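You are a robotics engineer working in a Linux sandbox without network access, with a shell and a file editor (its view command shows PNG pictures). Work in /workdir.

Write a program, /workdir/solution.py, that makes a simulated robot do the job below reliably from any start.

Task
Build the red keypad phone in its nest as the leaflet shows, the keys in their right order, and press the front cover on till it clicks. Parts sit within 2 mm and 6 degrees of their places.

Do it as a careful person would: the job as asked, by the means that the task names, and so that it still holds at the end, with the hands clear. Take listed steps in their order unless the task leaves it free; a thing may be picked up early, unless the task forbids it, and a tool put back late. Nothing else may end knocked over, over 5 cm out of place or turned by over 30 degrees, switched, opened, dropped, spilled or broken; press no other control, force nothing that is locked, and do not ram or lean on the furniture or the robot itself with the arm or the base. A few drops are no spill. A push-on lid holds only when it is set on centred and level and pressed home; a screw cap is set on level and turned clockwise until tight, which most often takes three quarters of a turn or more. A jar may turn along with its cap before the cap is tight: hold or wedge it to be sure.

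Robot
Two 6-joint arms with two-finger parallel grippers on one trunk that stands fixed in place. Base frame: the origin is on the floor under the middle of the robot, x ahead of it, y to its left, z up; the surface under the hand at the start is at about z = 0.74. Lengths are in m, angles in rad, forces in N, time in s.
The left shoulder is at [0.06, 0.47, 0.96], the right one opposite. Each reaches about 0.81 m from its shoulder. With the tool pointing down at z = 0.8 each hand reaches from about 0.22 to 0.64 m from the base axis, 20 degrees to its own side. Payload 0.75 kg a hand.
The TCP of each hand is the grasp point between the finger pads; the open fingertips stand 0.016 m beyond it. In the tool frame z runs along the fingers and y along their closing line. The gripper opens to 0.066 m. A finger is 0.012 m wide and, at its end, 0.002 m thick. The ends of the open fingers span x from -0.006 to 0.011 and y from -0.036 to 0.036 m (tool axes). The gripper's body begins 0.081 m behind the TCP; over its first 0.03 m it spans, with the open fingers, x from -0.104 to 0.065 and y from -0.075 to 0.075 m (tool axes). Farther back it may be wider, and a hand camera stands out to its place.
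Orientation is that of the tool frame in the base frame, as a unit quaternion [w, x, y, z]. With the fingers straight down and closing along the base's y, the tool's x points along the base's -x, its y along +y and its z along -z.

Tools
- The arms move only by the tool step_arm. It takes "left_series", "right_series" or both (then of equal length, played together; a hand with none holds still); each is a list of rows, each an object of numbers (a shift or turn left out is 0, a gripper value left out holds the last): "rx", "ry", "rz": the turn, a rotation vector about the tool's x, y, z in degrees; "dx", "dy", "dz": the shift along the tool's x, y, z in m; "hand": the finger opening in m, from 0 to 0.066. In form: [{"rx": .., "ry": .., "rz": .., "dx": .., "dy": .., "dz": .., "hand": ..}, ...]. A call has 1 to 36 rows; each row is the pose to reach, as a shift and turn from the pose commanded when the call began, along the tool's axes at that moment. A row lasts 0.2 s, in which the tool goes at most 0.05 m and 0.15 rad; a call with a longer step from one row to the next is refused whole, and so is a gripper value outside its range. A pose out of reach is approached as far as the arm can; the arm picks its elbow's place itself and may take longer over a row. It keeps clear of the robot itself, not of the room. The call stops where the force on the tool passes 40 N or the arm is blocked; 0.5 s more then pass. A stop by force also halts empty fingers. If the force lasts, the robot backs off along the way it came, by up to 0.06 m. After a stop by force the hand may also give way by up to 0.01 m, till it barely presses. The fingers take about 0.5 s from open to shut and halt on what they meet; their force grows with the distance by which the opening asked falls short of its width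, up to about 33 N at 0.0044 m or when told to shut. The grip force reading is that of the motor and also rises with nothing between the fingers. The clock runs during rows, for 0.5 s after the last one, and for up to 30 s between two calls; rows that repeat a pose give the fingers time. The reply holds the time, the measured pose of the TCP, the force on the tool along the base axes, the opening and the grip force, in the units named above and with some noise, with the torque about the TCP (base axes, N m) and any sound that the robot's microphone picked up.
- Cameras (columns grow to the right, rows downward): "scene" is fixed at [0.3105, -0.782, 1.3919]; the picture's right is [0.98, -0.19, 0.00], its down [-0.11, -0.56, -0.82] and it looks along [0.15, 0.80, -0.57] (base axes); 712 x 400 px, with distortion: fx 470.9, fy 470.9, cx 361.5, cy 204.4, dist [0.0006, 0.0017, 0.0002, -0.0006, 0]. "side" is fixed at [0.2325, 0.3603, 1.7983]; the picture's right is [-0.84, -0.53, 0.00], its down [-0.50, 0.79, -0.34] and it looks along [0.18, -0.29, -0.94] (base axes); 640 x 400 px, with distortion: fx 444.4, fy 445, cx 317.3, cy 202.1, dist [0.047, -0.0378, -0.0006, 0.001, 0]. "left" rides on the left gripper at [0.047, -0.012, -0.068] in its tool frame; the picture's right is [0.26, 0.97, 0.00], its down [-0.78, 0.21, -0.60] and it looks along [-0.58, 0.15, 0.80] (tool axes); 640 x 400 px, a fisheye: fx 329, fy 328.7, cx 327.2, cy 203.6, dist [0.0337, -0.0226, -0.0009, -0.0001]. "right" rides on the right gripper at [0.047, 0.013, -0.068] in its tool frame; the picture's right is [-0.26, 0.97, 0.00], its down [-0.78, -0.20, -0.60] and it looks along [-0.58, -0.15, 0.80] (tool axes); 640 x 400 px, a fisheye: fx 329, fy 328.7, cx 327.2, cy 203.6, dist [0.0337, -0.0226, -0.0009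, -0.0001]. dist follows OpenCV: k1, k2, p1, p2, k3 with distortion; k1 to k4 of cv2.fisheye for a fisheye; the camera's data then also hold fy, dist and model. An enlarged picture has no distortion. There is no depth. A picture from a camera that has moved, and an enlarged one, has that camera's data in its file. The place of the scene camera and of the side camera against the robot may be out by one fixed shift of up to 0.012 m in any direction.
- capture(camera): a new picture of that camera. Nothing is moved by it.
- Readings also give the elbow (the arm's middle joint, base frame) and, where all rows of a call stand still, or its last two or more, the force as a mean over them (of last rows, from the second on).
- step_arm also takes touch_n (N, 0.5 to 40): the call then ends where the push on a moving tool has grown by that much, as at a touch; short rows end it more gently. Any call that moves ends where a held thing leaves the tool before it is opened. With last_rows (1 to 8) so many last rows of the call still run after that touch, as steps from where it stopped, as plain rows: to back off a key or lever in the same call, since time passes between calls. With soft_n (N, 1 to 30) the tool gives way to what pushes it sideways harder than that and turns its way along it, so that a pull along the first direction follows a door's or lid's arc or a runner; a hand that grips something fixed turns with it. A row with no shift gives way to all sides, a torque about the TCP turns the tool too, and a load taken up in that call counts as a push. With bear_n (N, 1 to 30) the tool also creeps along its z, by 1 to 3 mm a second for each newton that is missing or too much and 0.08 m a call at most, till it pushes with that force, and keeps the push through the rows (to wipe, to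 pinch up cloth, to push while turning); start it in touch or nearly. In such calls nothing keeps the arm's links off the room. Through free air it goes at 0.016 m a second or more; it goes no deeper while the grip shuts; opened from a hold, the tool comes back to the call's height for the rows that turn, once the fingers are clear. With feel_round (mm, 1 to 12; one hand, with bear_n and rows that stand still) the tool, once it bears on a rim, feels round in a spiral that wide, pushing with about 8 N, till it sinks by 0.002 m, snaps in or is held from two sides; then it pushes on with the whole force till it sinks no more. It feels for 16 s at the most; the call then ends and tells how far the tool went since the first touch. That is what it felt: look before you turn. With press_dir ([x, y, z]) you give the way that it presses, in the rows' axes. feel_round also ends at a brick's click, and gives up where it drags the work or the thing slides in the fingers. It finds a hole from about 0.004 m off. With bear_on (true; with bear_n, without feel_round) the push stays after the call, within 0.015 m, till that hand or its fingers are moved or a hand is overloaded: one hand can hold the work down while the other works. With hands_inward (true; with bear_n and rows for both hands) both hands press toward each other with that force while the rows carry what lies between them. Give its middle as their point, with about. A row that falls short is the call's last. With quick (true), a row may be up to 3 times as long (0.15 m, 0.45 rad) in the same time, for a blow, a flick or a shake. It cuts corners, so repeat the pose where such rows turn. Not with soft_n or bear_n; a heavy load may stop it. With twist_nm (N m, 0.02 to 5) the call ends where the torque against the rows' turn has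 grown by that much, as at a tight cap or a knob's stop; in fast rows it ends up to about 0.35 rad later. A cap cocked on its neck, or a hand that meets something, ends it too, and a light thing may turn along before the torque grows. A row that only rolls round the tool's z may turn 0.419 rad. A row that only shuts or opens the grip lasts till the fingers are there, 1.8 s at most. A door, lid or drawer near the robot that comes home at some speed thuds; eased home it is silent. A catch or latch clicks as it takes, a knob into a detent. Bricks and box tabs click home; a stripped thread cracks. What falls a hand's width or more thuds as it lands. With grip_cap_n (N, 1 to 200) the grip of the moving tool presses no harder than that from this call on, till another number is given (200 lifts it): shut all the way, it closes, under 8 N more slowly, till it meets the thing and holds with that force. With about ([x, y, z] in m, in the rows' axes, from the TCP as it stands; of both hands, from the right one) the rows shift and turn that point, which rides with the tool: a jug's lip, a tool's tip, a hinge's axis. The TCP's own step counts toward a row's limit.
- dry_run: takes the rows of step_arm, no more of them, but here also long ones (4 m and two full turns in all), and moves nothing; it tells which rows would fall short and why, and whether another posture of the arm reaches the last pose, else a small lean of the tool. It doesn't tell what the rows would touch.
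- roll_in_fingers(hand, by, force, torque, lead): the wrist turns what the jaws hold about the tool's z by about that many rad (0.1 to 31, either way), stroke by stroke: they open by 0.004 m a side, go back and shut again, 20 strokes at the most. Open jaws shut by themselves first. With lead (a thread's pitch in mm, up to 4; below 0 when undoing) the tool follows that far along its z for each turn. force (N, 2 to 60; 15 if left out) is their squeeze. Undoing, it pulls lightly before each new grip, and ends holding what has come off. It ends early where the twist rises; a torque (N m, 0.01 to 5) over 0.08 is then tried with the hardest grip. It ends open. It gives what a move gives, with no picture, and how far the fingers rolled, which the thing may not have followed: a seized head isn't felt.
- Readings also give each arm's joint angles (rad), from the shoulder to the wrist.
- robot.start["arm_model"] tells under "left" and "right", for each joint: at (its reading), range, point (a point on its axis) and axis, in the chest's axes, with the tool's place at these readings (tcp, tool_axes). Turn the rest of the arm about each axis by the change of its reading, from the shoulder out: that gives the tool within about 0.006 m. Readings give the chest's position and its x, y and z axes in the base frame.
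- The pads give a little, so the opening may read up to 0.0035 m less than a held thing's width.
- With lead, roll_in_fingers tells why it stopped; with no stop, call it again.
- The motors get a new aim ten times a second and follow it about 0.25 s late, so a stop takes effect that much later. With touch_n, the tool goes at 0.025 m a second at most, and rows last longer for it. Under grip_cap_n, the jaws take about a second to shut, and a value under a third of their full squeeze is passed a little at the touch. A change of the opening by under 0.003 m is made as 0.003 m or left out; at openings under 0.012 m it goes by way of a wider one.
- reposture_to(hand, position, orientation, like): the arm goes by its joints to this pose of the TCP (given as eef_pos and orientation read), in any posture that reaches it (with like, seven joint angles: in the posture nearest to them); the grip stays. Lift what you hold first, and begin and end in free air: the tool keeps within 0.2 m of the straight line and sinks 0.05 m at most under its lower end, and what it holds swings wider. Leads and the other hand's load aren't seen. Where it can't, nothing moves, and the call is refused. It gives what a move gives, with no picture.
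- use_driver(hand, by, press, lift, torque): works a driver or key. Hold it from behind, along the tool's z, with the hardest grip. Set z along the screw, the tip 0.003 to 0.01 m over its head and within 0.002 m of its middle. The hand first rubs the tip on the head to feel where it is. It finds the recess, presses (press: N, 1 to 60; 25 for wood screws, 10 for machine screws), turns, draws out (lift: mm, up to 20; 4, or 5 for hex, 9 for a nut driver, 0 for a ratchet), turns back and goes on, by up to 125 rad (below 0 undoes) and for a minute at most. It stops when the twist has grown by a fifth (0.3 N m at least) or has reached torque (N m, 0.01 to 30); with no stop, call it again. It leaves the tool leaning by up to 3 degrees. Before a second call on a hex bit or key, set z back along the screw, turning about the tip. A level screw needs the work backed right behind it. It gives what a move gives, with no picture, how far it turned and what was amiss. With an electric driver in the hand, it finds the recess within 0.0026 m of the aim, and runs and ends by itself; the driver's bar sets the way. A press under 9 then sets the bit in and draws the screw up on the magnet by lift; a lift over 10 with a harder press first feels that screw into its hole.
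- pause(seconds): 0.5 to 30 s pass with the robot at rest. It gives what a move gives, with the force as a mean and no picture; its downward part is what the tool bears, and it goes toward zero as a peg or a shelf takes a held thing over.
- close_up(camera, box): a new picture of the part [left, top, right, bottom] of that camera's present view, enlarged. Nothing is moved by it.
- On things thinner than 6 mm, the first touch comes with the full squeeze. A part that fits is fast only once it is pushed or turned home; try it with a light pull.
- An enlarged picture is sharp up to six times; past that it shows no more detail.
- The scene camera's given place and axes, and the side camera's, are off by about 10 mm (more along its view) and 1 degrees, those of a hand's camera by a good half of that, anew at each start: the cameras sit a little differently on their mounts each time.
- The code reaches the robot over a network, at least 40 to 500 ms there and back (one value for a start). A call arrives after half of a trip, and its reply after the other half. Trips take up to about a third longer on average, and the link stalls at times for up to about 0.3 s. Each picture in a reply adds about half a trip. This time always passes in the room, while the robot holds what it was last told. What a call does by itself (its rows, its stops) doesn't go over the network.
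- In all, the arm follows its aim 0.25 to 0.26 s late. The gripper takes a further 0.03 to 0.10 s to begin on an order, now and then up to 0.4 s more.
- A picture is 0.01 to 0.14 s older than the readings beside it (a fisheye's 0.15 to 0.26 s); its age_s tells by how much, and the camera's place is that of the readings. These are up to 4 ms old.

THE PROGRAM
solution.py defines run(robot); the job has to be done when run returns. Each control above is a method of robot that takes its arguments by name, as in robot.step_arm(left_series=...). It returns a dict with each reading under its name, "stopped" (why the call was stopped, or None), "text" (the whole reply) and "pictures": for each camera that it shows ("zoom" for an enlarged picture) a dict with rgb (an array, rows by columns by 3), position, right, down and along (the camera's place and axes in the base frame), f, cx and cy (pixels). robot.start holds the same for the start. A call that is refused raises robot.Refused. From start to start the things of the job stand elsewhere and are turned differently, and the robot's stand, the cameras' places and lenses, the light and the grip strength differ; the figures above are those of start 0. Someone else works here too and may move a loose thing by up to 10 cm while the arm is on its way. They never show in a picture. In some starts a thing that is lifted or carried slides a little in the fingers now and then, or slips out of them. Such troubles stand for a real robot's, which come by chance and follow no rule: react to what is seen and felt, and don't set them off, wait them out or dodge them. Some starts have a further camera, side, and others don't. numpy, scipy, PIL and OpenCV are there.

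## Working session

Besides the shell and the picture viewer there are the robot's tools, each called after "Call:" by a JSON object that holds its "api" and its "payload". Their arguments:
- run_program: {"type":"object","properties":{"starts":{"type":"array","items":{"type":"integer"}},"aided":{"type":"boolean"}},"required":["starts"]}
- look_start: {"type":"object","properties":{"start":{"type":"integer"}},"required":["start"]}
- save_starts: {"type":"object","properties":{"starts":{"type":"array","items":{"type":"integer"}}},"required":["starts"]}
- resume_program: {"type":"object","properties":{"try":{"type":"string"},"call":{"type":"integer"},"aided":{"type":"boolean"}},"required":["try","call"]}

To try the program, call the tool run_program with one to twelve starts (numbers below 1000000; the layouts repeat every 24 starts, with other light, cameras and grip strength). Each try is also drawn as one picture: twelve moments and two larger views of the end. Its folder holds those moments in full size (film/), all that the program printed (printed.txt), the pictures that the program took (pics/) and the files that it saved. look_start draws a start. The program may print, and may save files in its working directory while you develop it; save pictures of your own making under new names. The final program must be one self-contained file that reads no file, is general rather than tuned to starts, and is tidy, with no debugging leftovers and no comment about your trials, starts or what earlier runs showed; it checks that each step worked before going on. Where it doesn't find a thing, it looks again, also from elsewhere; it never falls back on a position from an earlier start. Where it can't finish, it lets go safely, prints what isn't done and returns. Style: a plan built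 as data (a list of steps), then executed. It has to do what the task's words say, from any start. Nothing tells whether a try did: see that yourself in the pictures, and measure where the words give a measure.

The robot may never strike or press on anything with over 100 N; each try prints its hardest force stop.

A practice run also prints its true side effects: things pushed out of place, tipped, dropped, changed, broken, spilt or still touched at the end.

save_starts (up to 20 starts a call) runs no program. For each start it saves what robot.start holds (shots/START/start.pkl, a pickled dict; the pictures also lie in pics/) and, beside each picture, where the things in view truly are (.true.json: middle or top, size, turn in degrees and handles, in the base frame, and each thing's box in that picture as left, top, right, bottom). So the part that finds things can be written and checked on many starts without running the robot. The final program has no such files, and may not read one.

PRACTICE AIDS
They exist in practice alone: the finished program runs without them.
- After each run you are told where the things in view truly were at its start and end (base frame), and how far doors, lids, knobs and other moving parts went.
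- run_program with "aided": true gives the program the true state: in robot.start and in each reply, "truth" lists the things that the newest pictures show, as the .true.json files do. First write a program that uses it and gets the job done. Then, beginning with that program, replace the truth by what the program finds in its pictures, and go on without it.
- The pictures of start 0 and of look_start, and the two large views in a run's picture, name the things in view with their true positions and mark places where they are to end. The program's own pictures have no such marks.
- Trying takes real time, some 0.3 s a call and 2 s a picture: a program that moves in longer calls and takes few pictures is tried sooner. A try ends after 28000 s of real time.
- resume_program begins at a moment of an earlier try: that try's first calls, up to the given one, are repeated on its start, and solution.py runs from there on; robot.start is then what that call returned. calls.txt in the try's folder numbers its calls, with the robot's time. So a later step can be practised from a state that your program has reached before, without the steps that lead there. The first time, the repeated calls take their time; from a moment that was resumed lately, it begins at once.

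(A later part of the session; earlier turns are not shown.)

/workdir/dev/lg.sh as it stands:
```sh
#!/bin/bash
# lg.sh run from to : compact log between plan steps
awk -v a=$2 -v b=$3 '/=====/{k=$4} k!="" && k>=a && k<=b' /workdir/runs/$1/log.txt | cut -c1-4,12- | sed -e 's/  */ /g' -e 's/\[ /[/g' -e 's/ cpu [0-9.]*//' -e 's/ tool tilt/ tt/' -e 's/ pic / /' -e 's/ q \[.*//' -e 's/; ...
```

```bash
cd /workdir && ls && wc -l src/*.py solution.py && tail -40 solution.py && cat dev/x4.py && cat dev/sm.sh
```

```text
__pycache__
dev
pics
runs
shots
solution.py
src
start0
   180 src/1_geometry.py
   282 src/2_models.py
   469 src/3_vision.py
   526 src/4_arm.py
   119 src/5_finding.py
   293 src/6_planner.py
   447 src/7_job.py
    97 src/8_run.py
  2564 solution.py
  4977 total
        if isinstance(o,(list,tuple)): return type(o)(back(v) for v in o)
        return o
    vars(w).update(back(S['place'])); vars(w.calibration).update(back(S['cal']))
    for s,a in w.arms.items(): vars(a).update(S['arms'][s])
    w.seated=list(w.seated)
    t=w.table; t.height=S['table']['height']
    for k in('bare','seen'): setattr(t,k,np.unpackbits(S['table'][k])[:t.bare.size].reshape(t.bare.shape)>0)
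    t.leaflet=np.repeat(np.repeat(S['table']['leaflet'],4,0),4,1); t.nest=t.footprint(NEST,w.nest); t.furnish(w.loose_things())
    return w
def carry_out(place,step):
    k=PLAN.index(step)
    if k>=G.get('last',99): raise Trouble('last')
    if k!=G.get('k'):
        if not os.path.exists('state_%d.pkl'%k): save_state(place,k)
        log('=====',k,step.part,'(resume at call %d)'%G['calls']); G['k']=k
    _carry_out(place,step)
_run=run
def run(robot):
    try: _run(Proxy(robot))
    except Exception: log(traceback.format_exc()); print(traceback.format_exc()[-600:])
    log('END cpu %.0f'%time.process_time())
CALLF=open('calls.log','w')
_play=Arm.play
def play(self,aims,opening=None,**k):
    try: _play(self,aims,opening,**k)
    finally:
        r=self.reply; print('%4d %6.1f %s %-8s n%d'%(G['calls'],G['t'],self.side[0],sys._getframe(1).f_code.co_name,len(aims)),'aim',np.round(aims[-1]/DEG,2).tolist(),'r-a',np.round((self.read_joints-aims[-1])/DEG,2).tolist(),'tip',np.round(carry(self.tool,TIP)*1e3,1).tolist(),'F',r[self.side+'_force'],file=CALLF,flush=True)
        if G.get('text'): print(r['text'],file=CALLF)
Arm.play=play
def resume(path,last=99):
    def run(robot):
        robot=Proxy(robot)
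        try:
            w=load_state(robot,'/workdir/runs/'+path)
            G['last']=last; work(w)
        except Trouble as e: log('STOP',e)
        except Exception: log(traceback.format_exc()); print(traceback.format_exc()[-300:])
        log('END cpu %.0f'%time.process_time())
    return run
MOVES_PER_PART=6
MOVES_PER_PART=6
#!/bin/bash
# sm.sh run from to : plan, inspect and trouble lines only
./lg.sh $1 ${2:-0} ${3:-99} | grep -E 'plan|inspect|TROUBLE|SKIP|!!|push|STRUCK|look_round|survey|Error|END' | sed -e 's/ tt .*//' -e 's/\[[0-9. -]*|y[0-9.-]* \(t[0-9.]*\)\] /\1 /' -e 's/inspect /i /' -e 's/stopped in row.*//' -e 's/ sunk \[\([^ ]* [^ ]* [^ ]*\).*/ sunk \1/' -e 's/back shell/shell/;s/front cover/cover/;s/key frame/frame/' | cut -c1-150
```

Call:
{"api": "run_program", "payload": {"starts": [0,1,2,3,4,5,6,7,8,9,10,11], "aided": true}}

```text
start 0: the program ran to its end; ended at 1593 s after 928 calls; force stops 0; side effects: kp keys2 is still touched; picture: runs/028_start0/film.png
truly, at the start (base frame, m): red back shell middle [0.371, 0.086, 0.746], turned 10.0 degrees; white battery middle [0.564, 0.243, 0.743], turned -117.0 degrees; ringer speaker middle [0.49, 0.282, 0.753], turned -90.0 degrees; keypad board middle [0.591, 0.426, 0.748], turned -82.0 degrees; small display middle [0.632, -0.037, 0.753], turned -75.0 degrees; earpiece middle [0.49, 0.382, 0.753], turned -90.0 degrees; key frame middle [0.439, -0.035, 0.741], turned -70.0 degrees; call key row middle [0.611, -0.109, 0.752], turned -104.0 degrees; key row one to three middle [0.407, -0.105, 0.743], turned -115.0 degrees; key row four to six middle [0.652, -0.168, 0.743], turned -87.0 degrees; key row seven to nine middle [0.467, -0.126, 0.754], turned -92.0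 degrees; star key row middle [0.493, -0.11, 0.752], turned -86.0 degrees; red front cover middle [0.631, -0.313, 0.744], turned -146.0 degrees
truly, at the end (base frame, m): red back shell middle [0.537, 0.077, 0.756], turned -90.0 degrees; white battery middle [0.516, 0.077, 0.754], turned -90.0 degrees; ringer speaker middle [0.568, 0.087, 0.754], turned -90.0 degrees; keypad board middle [0.534, 0.077, 0.759], turned -90.0 degrees; small display middle [0.561, 0.076, 0.76], turned -90.0 degrees; earpiece middle [0.586, 0.076, 0.76], turned -90.0 degrees; key frame middle [0.507, 0.077, 0.76], turned -90.0 degrees; call key row middle [0.532, 0.077, 0.762], turned -90.0 degrees; key row one to three middle [0.521, 0.077, 0.762], turned -90.0 degrees; key row four to six middle [0.255, -0.022, 0.773], turned -178.0 degrees; key row seven to nine middle [0.467, -0.126, 0.754], turned -92.0 degrees; star key row middle [0.493, -0.11, 0.752], turned -86.0 degrees; red front cover middle [0.631, -0.313, 0.744], turned -146.0 degrees; stubby screwdriver middle [0.33, -0.758, 0.756], turned -86.0 degrees
solution.py:1315: RuntimeWarning: Mean of empty slice.
  middle = points.mean(axis=0)
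  ret = um.true_divide(
solution.py:1286: RuntimeWarning: Mean of empty slice.
  joints, middle, tries = joints_at(self.side, goal), points.mean(axis=0), 45 if steady else 20
^
  File "solution.py", line 2452, in g
    try: r=f(self,*a,**k)
           ~^^^^^^^^^^^^^
  File "solution.py", line 1287, in settle
    weights = np.repeat([1, max(np.linalg.norm(points - middle, axis=1).max(), 0.02)], 3)
                                ~~~~~~~~~~~~~~~~~~~~~~~~~~~~~~~~~~~~~~~~~~~^^
    return umr_maximum(a, axis, None, out, keepdims, initial, where)
ValueError: zero-size array to reduction operation maximum which has no identity

start 1: the program ran to its end; ended at 669 s after 451 calls; force stops 0; side effects: kp display is still touched; picture: runs/028_start1/film.png
truly, at the start (base frame, m): red back shell middle [0.552, 0.138, 0.746], turned -89.0 degrees; white battery middle [0.663, 0.219, 0.743], turned -66.0 degrees; ringer speaker middle [0.49, 0.232, 0.753], turned -90.0 degrees; vibration motor middle [0.49, 0.282, 0.753], turned -90.0 degrees; keypad board middle [0.601, 0.345, 0.752], turned -84.0 degrees; small display middle [0.662, -0.083, 0.749], turned -66.0 degrees; earpiece middle [0.49, 0.333, 0.753], turned -90.0 degrees; key frame middle [0.522, -0.08, 0.752], turned -102.0 degrees; call key row middle [0.59, -0.11, 0.743], turned -110.0 degrees; key row one to three middle [0.397, -0.059, 0.743], turned -123.0 degrees; key row four to six middle [0.61, -0.217, 0.743], turned -67.0 degrees; key row seven to nine middle [0.443, -0.147, 0.743], turned -126.0 degrees; star key row middle [0.565, -0.197, 0.751], turned -79.0 degrees; red front cover middle [0.651, -0.357, 0.744], turned -111.0 degrees
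truly, at the end (base frame, m): red back shell middle [0.537, 0.027, 0.756], turned -90.0 degrees; white battery middle [0.517, 0.027, 0.754], turned -90.0 degrees; ringer speaker middle [0.569, 0.038, 0.754], turned -90.0 degrees; keypad board middle [0.535, 0.027, 0.759], turned -90.0 degrees; small display middle [0.316, -0.022, 0.782], turned 54.0 degrees; key frame middle [0.522, -0.08, 0.752], turned -102.0 degrees; call key row middle [0.59, -0.11, 0.743], turned -110.0 degrees; key row one to three middle [0.397, -0.059, 0.743], turned -123.0 degrees; key row four to six middle [0.61, -0.217, 0.743], turned -67.0 degrees; key row seven to nine middle [0.443, -0.147, 0.743], turned -126.0 degrees; star key row middle [0.565, -0.197, 0.751], turned -79.0 degrees; red front cover middle [0.651, -0.357, 0.744], turned -111.0 degrees
solution.py:1315: RuntimeWarning: Mean of empty slice.
  middle = points.mean(axis=0)
  ret = um.true_divide(
solution.py:1286: RuntimeWarning: Mean of empty slice.
  joints, middle, tries = joints_at(self.side, goal), points.mean(axis=0), 45 if steady else 20
^
  File "solution.py", line 2452, in g
    try: r=f(self,*a,**k)
           ~^^^^^^^^^^^^^
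  File "solution.py", line 1287, in settle
    weights = np.repeat([1, max(np.linalg.norm(points - middle, axis=1).max(), 0.02)], 3)
                                ~~~~~~~~~~~~~~~~~~~~~~~~~~~~~~~~~~~~~~~~~~~^^
    return umr_maximum(a, axis, None, out, keepdims, initial, where)
ValueError: zero-size array to reduction operation maximum which has no identity

start 2: the program ran to its end; ended at 919 s after 562 calls; force stops 0; side effects: none; picture: runs/028_start2/film.png
truly, at the start (base frame, m): red back shell middle [0.353, 0.219, 0.746], turned -13.0 degrees; white battery middle [0.547, 0.154, 0.743], turned -126.0 degrees; ringer speaker middle [0.49, 0.232, 0.753], turned -90.0 degrees; vibration motor middle [0.49, 0.282, 0.753], turned -90.0 degrees; keypad board middle [0.697, 0.319, 0.747], turned -83.0 degrees; small display middle [0.627, -0.07, 0.751], turned -91.0 degrees; earpiece middle [0.491, 0.337, 0.753], turned -88.0 degrees; key frame middle [0.537, -0.108, 0.75], turned -92.0 degrees; call key row middle [0.701, -0.149, 0.743], turned -89.0 degrees; key row one to three middle [0.393, -0.069, 0.743], turned -121.0 degrees; key row four to six middle [0.557, -0.252, 0.743], turned -108.0 degrees; key row seven to nine middle [0.672, -0.1, 0.743], turned -81.0 degrees; star key row middle [0.416, -0.169, 0.743], turned -80.0 degrees; red front cover middle [0.632, -0.3, 0.744], turned 166.0 degrees
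truly, at the end (base frame, m): red back shell middle [0.537, 0.028, 0.756], turned -90.0 degrees; white battery middle [0.517, 0.028, 0.754], turned -91.0 degrees; ringer speaker middle [0.569, 0.039, 0.754], turned -90.0 degrees; vibration motor middle [0.569, 0.013, 0.754], turned -91.0 degrees; keypad board middle [0.534, 0.028, 0.759], turned -90.0 degrees; small display middle [0.561, 0.028, 0.76], turned -90.0 degrees; earpiece middle [0.587, 0.028, 0.76], turned -90.0 degrees; key frame middle [0.508, 0.028, 0.76], turned -90.0 degrees; call key row middle [0.713, -0.124, 0.743], turned -86.0 degrees; key row one to three middle [0.393, -0.069, 0.743], turned -121.0 degrees; key row four to six middle [0.557, -0.252, 0.743], turned -108.0 degrees; key row seven to nine middle [0.672, -0.1, 0.743], turned -81.0 degrees; star key row middle [0.416, -0.169, 0.743], turned -80.0 degrees; red front cover middle [0.632, -0.3, 0.744], turned 166.0 degrees; stubby screwdriver middle [0.33, -0.808, 0.756], turned -86.0 degrees
Stopped: no hand can take the call row where it lies. Not done: seat the call row, seat the row 123, seat the row 456, seat the row 789, seat the row *0#, seat the front cover, press the front cover.

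start 3: the program ran to its end; ended at 1550 s after 834 calls; force stops 0; side effects: none; picture: runs/028_start3/film.png
truly, at the start (base frame, m): red back shell middle [0.388, 0.155, 0.746], turned 104.0 degrees; white battery middle [0.651, 0.26, 0.743], turned -79.0 degrees; ringer speaker middle [0.49, 0.232, 0.753], turned -90.0 degrees; vibration motor middle [0.49, 0.282, 0.753], turned -90.0 degrees; keypad board middle [0.661, 0.346, 0.75], turned -113.0 degrees; small display middle [0.616, -0.112, 0.749], turned -99.0 degrees; earpiece middle [0.49, 0.333, 0.753], turned -90.0 degrees; key frame middle [0.487, -0.098, 0.75], turned -70.0 degrees; call key row middle [0.581, -0.234, 0.743], turned -82.0 degrees; key row one to three middle [0.379, -0.082, 0.743], turned -121.0 degrees; key row four to six middle [0.614, -0.212, 0.743], turned -85.0 degrees; key row seven to nine middle [0.573, -0.159, 0.752], turned -85.0 degrees; star key row middle [0.44, -0.168, 0.743], turned -84.0 degrees; red front cover middle [0.713, -0.339, 0.744], turned -139.0 degrees
truly, at the end (base frame, m): red back shell middle [0.537, 0.027, 0.756], turned -90.0 degrees; white battery middle [0.516, 0.027, 0.754], turned -90.0 degrees; ringer speaker middle [0.568, 0.037, 0.754], turned -90.0 degrees; vibration motor middle [0.568, 0.013, 0.754], turned -82.0 degrees; keypad board middle [0.534, 0.027, 0.759], turned -90.0 degrees; small display middle [0.561, 0.027, 0.76], turned -90.0 degrees; earpiece middle [0.587, 0.027, 0.76], turned -91.0 degrees; key frame middle [0.509, 0.031, 0.761], turned -84.0 degrees; call key row middle [0.534, 0.034, 0.762], turned -84.0 degrees; key row one to three middle [0.523, 0.032, 0.762], turned -84.0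 degrees; key row four to six middle [0.614, -0.212, 0.743], turned -85.0 degrees; key row seven to nine middle [0.573, -0.159, 0.752], turned -85.0 degrees; star key row middle [0.44, -0.168, 0.743], turned -84.0 degrees; red front cover middle [0.713, -0.339, 0.744], turned -139.0 degrees; stubby screwdriver middle [0.33, -0.807, 0.756], turned -86.0 degrees; jaw screw middle [0.42, -0.795, 0.755], turned -90.0 degrees
Stopped: the call row could not be seated. Not done: seat the call row, seat the row 123, seat the row 456, seat the row 789, seat the row *0#, seat the front cover, press the front cover.

start 4: the program ran to its end; ended at 2249 s after 1090 calls; force stops 1, the hardest at 40 N; side effects: none; picture: runs/028_start4/film.png
truly, at the start (base frame, m): red back shell middle [0.597, 0.196, 0.746], turned 12.0 degrees; white battery middle [0.577, 0.325, 0.748], turned -101.0 degrees; ringer speaker middle [0.49, 0.282, 0.753], turned -90.0 degrees; keypad board middle [0.664, 0.41, 0.749], turned -72.0 degrees; small display middle [0.609, -0.034, 0.748], turned -90.0 degrees; key frame middle [0.472, -0.02, 0.747], turned -83.0 degrees; call key row middle [0.576, -0.186, 0.743], turned -63.0 degrees; key row one to three middle [0.403, -0.035, 0.743], turned -104.0 degrees; key row four to six middle [0.682, -0.133, 0.743], turned -102.0 degrees; key row seven to nine middle [0.604, -0.11, 0.752], turned -100.0 degrees; star key row middle [0.441, -0.15, 0.743], turned -117.0 degrees; red front cover middle [0.461, -0.256, 0.744], turned 50.0 degrees; jaw screw middle [0.42, -0.745, 0.755], turned -90.0 degrees; stubby screwdriver middle [0.33, -0.757, 0.756], turned -86.0 degrees; jaw screw middle [0.42, -0.781, 0.755],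 turned -90.0 degrees; blue holder jaw middle [0.525, -0.768, 0.748], turned 180.0 degrees
truly, at the end (base frame, m): red back shell middle [0.537, 0.078, 0.756], turned -90.0 degrees; white battery middle [0.517, 0.078, 0.754], turned -90.0 degrees; ringer speaker middle [0.569, 0.089, 0.754], turned -90.0 degrees; keypad board middle [0.535, 0.078, 0.759], turned -90.0 degrees; small display middle [0.562, 0.078, 0.76], turned -90.0 degrees; key frame middle [0.508, 0.078, 0.76], turned -90.0 degrees; call key row middle [0.533, 0.078, 0.762], turned -90.0 degrees; key row one to three middle [0.523, 0.062, 0.779], turned 62.0 degrees; key row four to six middle [0.511, 0.078, 0.762], turned -89.0 degrees; key row seven to nine middle [0.604, -0.11, 0.752], turned -100.0 degrees; star key row middle [0.441, -0.15, 0.743], turned -117.0 degrees; red front cover middle [0.461, -0.256, 0.744], turned 50.0 degrees; stubby screwdriver middle [0.33, -0.757, 0.756], turned -86.0 degrees
Stopped: the row 123 is not to be found. Not done: seat the row 123, seat the row 789, seat the row *0#, seat the front cover, press the front cover.

start 5: the program ran to its end; ended at 2122 s after 1121 calls; force stops 0; side effects: none; picture: runs/028_start5/film.png
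truly, at the start (base frame, m): red back shell middle [0.287, 0.192, 0.746], turned -33.0 degrees; white battery middle [0.631, 0.298, 0.743], turned -107.0 degrees; ringer speaker middle [0.49, 0.332, 0.753], turned -90.0 degrees; keypad board middle [0.614, 0.475, 0.749], turned -123.0 degrees; small display middle [0.61, 0.023, 0.748], turned -71.0 degrees; key frame middle [0.409, 0.033, 0.741], turned -121.0 degrees; call key row middle [0.593, -0.076, 0.754], turned -90.0 degrees; key row one to three middle [0.482, -0.072, 0.754], turned -89.0 degrees; key row four to six middle [0.67, -0.09, 0.744], turned -115.0 degrees; key row seven to nine middle [0.562, -0.063, 0.753], turned -91.0 degrees; star key row middle [0.436, -0.085, 0.743], turned -104.0 degrees; red front cover middle [0.599, -0.201, 0.744], turned -38.0 degrees; jaw screw middle [0.42, -0.695, 0.755], turned -90.0 degrees; stubby screwdriver middle [0.33, -0.708, 0.756], turned -86.0 degrees; jaw screw middle [0.42, -0.731, 0.755], turned -90.0 degrees; blue holder jaw middle [0.525, -0.718, 0.748], turned 180.0 degrees
truly, at the end (base frame, m): red back shell middle [0.537, 0.128, 0.756], turned -90.0 degrees; white battery middle [0.517, 0.128, 0.754], turned -90.0 degrees; ringer speaker middle [0.568, 0.138, 0.754], turned -90.0 degrees; keypad board middle [0.534, 0.128, 0.759], turned -90.0 degrees; small display middle [0.561, 0.128, 0.76], turned -90.0 degrees; key frame middle [0.508, 0.128, 0.76], turned -89.0 degrees; call key row middle [0.532, 0.129, 0.762], turned -89.0 degrees; key row one to three middle [0.521, 0.129, 0.762], turned -89.0 degrees; key row four to six middle [0.51, 0.128, 0.762], turned -89.0 degrees; key row seven to nine middle [0.5, 0.128, 0.762],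 turned -89.0 degrees; star key row middle [0.489, 0.128, 0.762], turned -89.0 degrees; red front cover middle [0.535, 0.128, 0.76], turned -89.0 degrees; stubby screwdriver middle [0.33, -0.708, 0.756], turned -86.0 degrees; jaw screw middle [0.42, -0.695, 0.755], turned -90.0 degrees; jaw screw middle [0.42, -0.731, 0.755], turned -90.0 degrees; blue holder jaw middle [0.525, -0.718, 0.748], turned 180.0 degrees

start 6: the program ran to its end; ended at 2190 s after 1272 calls; force stops 0; side effects: none; picture: runs/028_start6/film.png
truly, at the start (base frame, m): red back shell middle [0.409, 0.143, 0.746], turned -20.0 degrees; white battery middle [0.55, 0.185, 0.743], turned -120.0 degrees; ringer speaker middle [0.49, 0.232, 0.753], turned -90.0 degrees; vibration motor middle [0.49, 0.282, 0.753], turned -90.0 degrees; keypad board middle [0.594, 0.387, 0.747], turned -120.0 degrees; small display middle [0.638, -0.1, 0.753], turned -91.0 degrees; earpiece middle [0.49, 0.333, 0.753], turned -90.0 degrees; key frame middle [0.567, -0.069, 0.751], turned -91.0 degrees; call key row middle [0.614, -0.162, 0.753], turned -90.0 degrees; key row one to three middle [0.464, -0.067, 0.743], turned -120.0 degrees; key row four to six middle [0.709, -0.18, 0.743], turned -125.0 degrees; key row seven to nine middle [0.464, -0.132, 0.743], turned -125.0 degrees; star key row middle [0.409, -0.118, 0.743], turned -91.0 degrees; red front cover middle [0.629, -0.352, 0.744], turned 1.0 degrees
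truly, at the end (base frame, m): red back shell middle [0.537, 0.028, 0.756], turned -90.0 degrees; white battery middle [0.517, 0.028, 0.754], turned -90.0 degrees; ringer speaker middle [0.569, 0.038, 0.754], turned -90.0 degrees; vibration motor middle [0.568, 0.013, 0.754], turned -111.0 degrees; keypad board middle [0.534, 0.028, 0.759], turned -90.0 degrees; small display middle [0.561, 0.027, 0.76], turned -90.0 degrees; earpiece middle [0.586, 0.027, 0.76], turned -90.0 degrees; key frame middle [0.507, 0.027, 0.76], turned -91.0 degrees; call key row middle [0.532, 0.027, 0.762], turned -90.0 degrees; key row one to three middle [0.521, 0.027, 0.762], turned -90.0 degrees; key row four to six middle [0.51, 0.027, 0.762], turned -90.0 degrees; key row seven to nine middle [0.499, 0.028, 0.762], turned -90.0 degrees; star key row middle [0.488, 0.027, 0.762], turned -91.0 degrees; red front cover middle [0.535, 0.028, 0.76], turned -90.0 degrees; stubby screwdriver middle [0.33, -0.807, 0.756], turned -86.0 degrees

start 7: the program ran to its end; ended at 1312 s after 726 calls; force stops 0; side effects: none; picture: runs/028_start7/film.png
truly, at the start (base frame, m): red back shell middle [0.358, 0.077, 0.746], turned -57.0 degrees; white battery middle [0.566, 0.136, 0.743], turned -94.0 degrees; ringer speaker middle [0.491, 0.228, 0.753], turned -90.0 degrees; vibration motor middle [0.49, 0.282, 0.753], turned -90.0 degrees; keypad board middle [0.589, 0.305, 0.749], turned -96.0 degrees; small display middle [0.629, -0.1, 0.753], turned -101.0 degrees; earpiece middle [0.49, 0.332, 0.753], turned -90.0 degrees; key frame middle [0.484, -0.086, 0.748], turned -96.0 degrees; call key row middle [0.606, -0.21, 0.745], turned -90.0 degrees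; key row one to three middle [0.421, -0.113, 0.743], turned -77.0 degrees; key row four to six middle [0.684, -0.125, 0.743], turned -111.0 degrees; key row seven to nine middle [0.474, -0.212, 0.743], turned -95.0 degrees; star key row middle [0.515, -0.182, 0.754], turned -87.0 degrees; red front cover middle [0.732, -0.258, 0.744], turned 59.0 degrees
truly, at the end (base frame, m): red back shell middle [0.537, 0.028, 0.756], turned -90.0 degrees; white battery middle [0.517, 0.028, 0.754], turned -90.0 degrees; ringer speaker middle [0.568, 0.038, 0.754], turned -90.0 degrees; vibration motor middle [0.569, 0.013, 0.754], turned -91.0 degrees; keypad board middle [0.534, 0.028, 0.759], turned -90.0 degrees; small display middle [0.584, -0.094, 0.742], turned -98.0 degrees; earpiece middle [0.587, 0.028, 0.76], turned -90.0 degrees; key frame middle [0.484, -0.086, 0.748], turned -96.0 degrees; call key row middle [0.606, -0.21, 0.745], turned -90.0 degrees; key row one to three middle [0.421, -0.113, 0.743], turned -77.0 degrees; key row four to six middle [0.684, -0.125, 0.743], turned -111.0 degrees; key row seven to nine middle [0.474, -0.212, 0.743], turned -95.0 degrees; star key row middle [0.515, -0.182, 0.754], turned -87.0 degrees; red front cover middle [0.732, -0.258, 0.744], turned 59.0 degrees; stubby screwdriver middle [0.33, -0.808, 0.756], turned -86.0 degrees
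Stopped: the display is not to be found. Not done: seat the display, seat the key frame, seat the call row, seat the row 123, seat the row 456, seat the row 789, seat the row *0#, seat the front cover, press the front cover.

start 8: the program ran to its end; ended at 476 s after 246 calls; force stops 0; side effects: kp motor is still touched; picture: runs/028_start8/film.png
truly, at the start (base frame, m): red back shell middle [0.376, 0.142, 0.746], turned -131.0 degrees; white battery middle [0.661, 0.171, 0.743], turned -126.0 degrees; ringer speaker middle [0.49, 0.232, 0.753], turned -90.0 degrees; vibration motor middle [0.49, 0.282, 0.753], turned -90.0 degrees; keypad board middle [0.668, 0.329, 0.749], turned -79.0 degrees; small display middle [0.631, -0.112, 0.749], turned -56.0 degrees; earpiece middle [0.488, 0.341, 0.75], turned -90.0 degrees; key frame middle [0.52, -0.085, 0.752], turned -100.0 degrees; call key row middle [0.566, -0.236, 0.743], turned -99.0 degrees; key row one to three middle [0.455, -0.067, 0.743], turned -101.0 degrees; key row four to six middle [0.608, -0.241, 0.743], turned -94.0 degrees; key row seven to nine middle [0.661, -0.182, 0.754], turned -84.0 degrees; star key row middle [0.421, -0.091, 0.743], turned -74.0 degrees; red front cover middle [0.718, -0.288, 0.744], turned 82.0 degrees; jaw screw middle [0.42, -0.795, 0.755], turned -90.0 degrees; stubby screwdriver middle [0.33, -0.808, 0.756], turned -86.0 degrees
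truly, at the end (base frame, m): red back shell middle [0.537, 0.027, 0.756], turned -90.0 degrees; white battery middle [0.661, 0.171, 0.743], turned -126.0 degrees; ringer speaker middle [0.49, 0.232, 0.753], turned -90.0 degrees; vibration motor middle [0.313, 0.059, 0.775], turned 131.0 degrees; keypad board middle [0.668, 0.329, 0.749], turned -79.0 degrees; small display middle [0.631, -0.112, 0.749], turned -56.0 degrees; earpiece middle [0.488, 0.341, 0.75], turned -90.0 degrees; key frame middle [0.52, -0.085, 0.752], turned -100.0 degrees; call key row middle [0.566, -0.236, 0.743], turned -99.0 degrees; key row one to three middle [0.455, -0.067, 0.743], turned -101.0 degrees; key row four to six middle [0.608, -0.241, 0.743], turned -94.0 degrees; key row seven to nine middle [0.661, -0.182, 0.754], turned -84.0 degrees; star key row middle [0.421, -0.091, 0.743], turned -74.0 degrees; red front cover middle [0.718, -0.288, 0.744], turned 82.0 degrees; stubby screwdriver middle [0.33, -0.808, 0.756], turned -86.0 degrees
solution.py:1315: RuntimeWarning: Mean of empty slice.
  middle = points.mean(axis=0)
  ret = um.true_divide(
solution.py:1286: RuntimeWarning: Mean of empty slice.
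  joints, middle, tries = joints_at(self.side, goal), points.mean(axis=0), 45 if steady else 20
^
  File "solution.py", line 2452, in g
    try: r=f(self,*a,**k)
           ~^^^^^^^^^^^^^
  File "solution.py", line 1287, in settle
    weights = np.repeat([1, max(np.linalg.norm(points - middle, axis=1).max(), 0.02)], 3)
                                ~~~~~~~~~~~~~~~~~~~~~~~~~~~~~~~~~~~~~~~~~~~^^
    return umr_maximum(a, axis, None, out, keepdims, initial, where)
ValueError: zero-size array to reduction operation maximum which has no identity

start 9: the program ran to its end; ended at 3074 s after 2037 calls; force stops 1, the hardest at 40 N; side effects: kp keys0 on the floor; picture: runs/028_start9/film.png
truly, at the start (base frame, m): red back shell middle [0.328, 0.03, 0.746], turned 7.0 degrees; white battery middle [0.502, 0.157, 0.743], turned -89.0 degrees; ringer speaker middle [0.49, 0.232, 0.753], turned -90.0 degrees; vibration motor middle [0.49, 0.282, 0.753], turned -90.0 degrees; keypad board middle [0.572, 0.385, 0.747], turned -60.0 degrees; small display middle [0.658, -0.075, 0.749], turned -111.0 degrees; earpiece middle [0.49, 0.332, 0.753], turned -90.0 degrees; key frame middle [0.42, -0.07, 0.741], turned -66.0 degrees; call key row middle [0.599, -0.143, 0.743], turned -83.0 degrees; key row one to three middle [0.38, -0.174, 0.743], turned -104.0 degrees; key row four to six middle [0.68, -0.195, 0.743], turned -97.0 degrees; key row seven to nine middle [0.634, -0.198, 0.751], turned -97.0 degrees; star key row middle [0.554, -0.157, 0.751], turned -88.0 degrees; red front cover middle [0.699, -0.296, 0.744], turned -61.0 degrees
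truly, at the end (base frame, m): red back shell middle [0.537, 0.028, 0.756], turned -90.0 degrees; white battery middle [0.516, 0.028, 0.754], turned -90.0 degrees; ringer speaker middle [0.568, 0.039, 0.754], turned -90.0 degrees; keypad board middle [0.535, 0.028, 0.759], turned -90.0 degrees; small display middle [0.562, 0.028, 0.76], turned -90.0 degrees; key frame middle [0.508, 0.028, 0.76], turned -90.0 degrees; call key row middle [0.083, 0.344, 0.003], turned -40.0 degrees; key row one to three middle [-0.08, 0.145, 0.05], turned -163.0 degrees; key row four to six middle [0.257, 0.585, 0.744], turned -177.0 degrees; key row seven to nine middle [0.371, 0.072, 0.744], turned -179.0 degrees; star key row middle [0.488, 0.029, 0.763], turned -90.0 degrees; red front cover middle [0.699, -0.296, 0.744], turned -61.0 degrees; stubby screwdriver middle [0.33, -0.808, 0.756], turned -86.0 degrees
Stopped: the call row could not be seated. Not done: seat the call row, seat the row 123, seat the row 456, seat the row 789, seat the row *0#, seat the front cover, press the front cover.

start 10: the program ran to its end; ended at 2212 s after 1360 calls; force stops 0; side effects: none; picture: runs/028_start10/film.png
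truly, at the start (base frame, m): red back shell middle [0.403, 0.154, 0.746], turned -47.0 degrees; white battery middle [0.624, 0.134, 0.743], turned -87.0 degrees; ringer speaker middle [0.49, 0.232, 0.753], turned -90.0 degrees; vibration motor middle [0.49, 0.282, 0.753], turned -90.0 degrees; keypad board middle [0.625, 0.304, 0.749], turned -99.0 degrees; small display middle [0.607, -0.081, 0.748], turned -75.0 degrees; earpiece middle [0.489, 0.351, 0.744], turned 90.0 degrees; key frame middle [0.417, -0.07, 0.741], turned -113.0 degrees; call key row middle [0.602, -0.161, 0.752], turned -90.0 degrees; key row one to three middle [0.383, -0.166, 0.743], turned -87.0 degrees; key row four to six middle [0.668, -0.123, 0.743], turned -88.0 degrees; key row seven to nine middle [0.481, -0.154, 0.75], turned -93.0 degrees; star key row middle [0.445, -0.184, 0.743], turned -70.0 degrees; red front cover middle [0.658, -0.274, 0.744], turned -72.0 degrees
truly, at the end (base frame, m): red back shell middle [0.537, 0.028, 0.756], turned -90.0 degrees; white battery middle [0.517, 0.028, 0.754], turned -90.0 degrees; ringer speaker middle [0.569, 0.038, 0.754], turned -90.0 degrees; vibration motor middle [0.569, 0.013, 0.754], turned -92.0 degrees; keypad board middle [0.535, 0.028, 0.759], turned -90.0 degrees; small display middle [0.561, 0.027, 0.76], turned -90.0 degrees; key frame middle [0.508, 0.028, 0.76], turned -90.0 degrees; call key row middle [0.533, 0.028, 0.762], turned -90.0 degrees; key row one to three middle [0.522, 0.028, 0.762], turned -90.0 degrees; key row four to six middle [0.511, 0.028, 0.762], turned -90.0 degrees; key row seven to nine middle [0.5, 0.028, 0.762], turned -90.0 degrees; star key row middle [0.489, 0.028, 0.762], turned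 -91.0 degrees; red front cover middle [0.535, 0.028, 0.76], turned -92.0 degrees; stubby screwdriver middle [0.33, -0.807, 0.756], turned -86.0 degrees; jaw screw middle [0.42, -0.795, 0.755], turned -90.0 degrees; jaw screw middle [0.42, -0.831, 0.755], turned -90.0 degrees

start 11: the program ran to its end; ended at 1916 s after 1036 calls; force stops 1, the hardest at 40 N; side effects: kp keys1 on the floor; picture: runs/028_start11/film.png
truly, at the start (base frame, m): red back shell middle [0.575, 0.204, 0.746], turned -87.0 degrees; white battery middle [0.623, 0.28, 0.749], turned -91.0 degrees; ringer speaker middle [0.49, 0.282, 0.753], turned -90.0 degrees; vibration motor middle [0.49, 0.332, 0.753], turned -90.0 degrees; keypad board middle [0.583, 0.359, 0.75], turned -79.0 degrees; small display middle [0.619, -0.039, 0.751], turned -81.0 degrees; earpiece middle [0.49, 0.383, 0.753], turned -90.0 degrees; key frame middle [0.491, -0.031, 0.75], turned -106.0 degrees; call key row middle [0.6, -0.181, 0.743], turned -88.0 degrees; key row one to three middle [0.384, -0.094, 0.743], turned -113.0 degrees; key row four to six middle [0.554, -0.197, 0.743], turned -107.0 degrees; key row seven to nine middle [0.606, -0.106, 0.751], turned -89.0 degrees; star key row middle [0.426, -0.066, 0.743], turned -85.0 degrees; red front cover middle [0.52, -0.321, 0.744], turned -115.0 degrees
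truly, at the end (base frame, m): red back shell middle [0.537, 0.077, 0.756], turned -90.0 degrees; white battery middle [0.517, 0.078, 0.754], turned -90.0 degrees; ringer speaker middle [0.569, 0.087, 0.754], turned -90.0 degrees; keypad board middle [0.535, 0.077, 0.759], turned -90.0 degrees; small display middle [0.563, 0.077, 0.76], turned -90.0 degrees; earpiece middle [0.588, 0.077, 0.76], turned -91.0 degrees; key frame middle [0.508, 0.077, 0.76], turned -90.0 degrees; call key row middle [0.533, 0.077, 0.762], turned -91.0 degrees; key row one to three middle [0.108, -0.692, 0.003], turned -172.0 degrees; key row four to six middle [0.554, -0.197, 0.743], turned -107.0 degrees; key row seven to nine middle [0.606, -0.106, 0.751], turned -89.0 degrees; star key row middle [0.426, -0.066, 0.743], turned -85.0 degrees; red front cover middle [0.52, -0.321, 0.744], turned -115.0 degrees; stubby screwdriver middle [0.33, -0.757, 0.756], turned -86.0 degrees; blue holder jaw middle [0.525, -0.768, 0.748], turned 180.0 degrees
Stopped: the row 123 is not to be found. Not done: seat the row 123, seat the row 456, seat the row 789, seat the row *0#, seat the front cover, press the front cover.
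```

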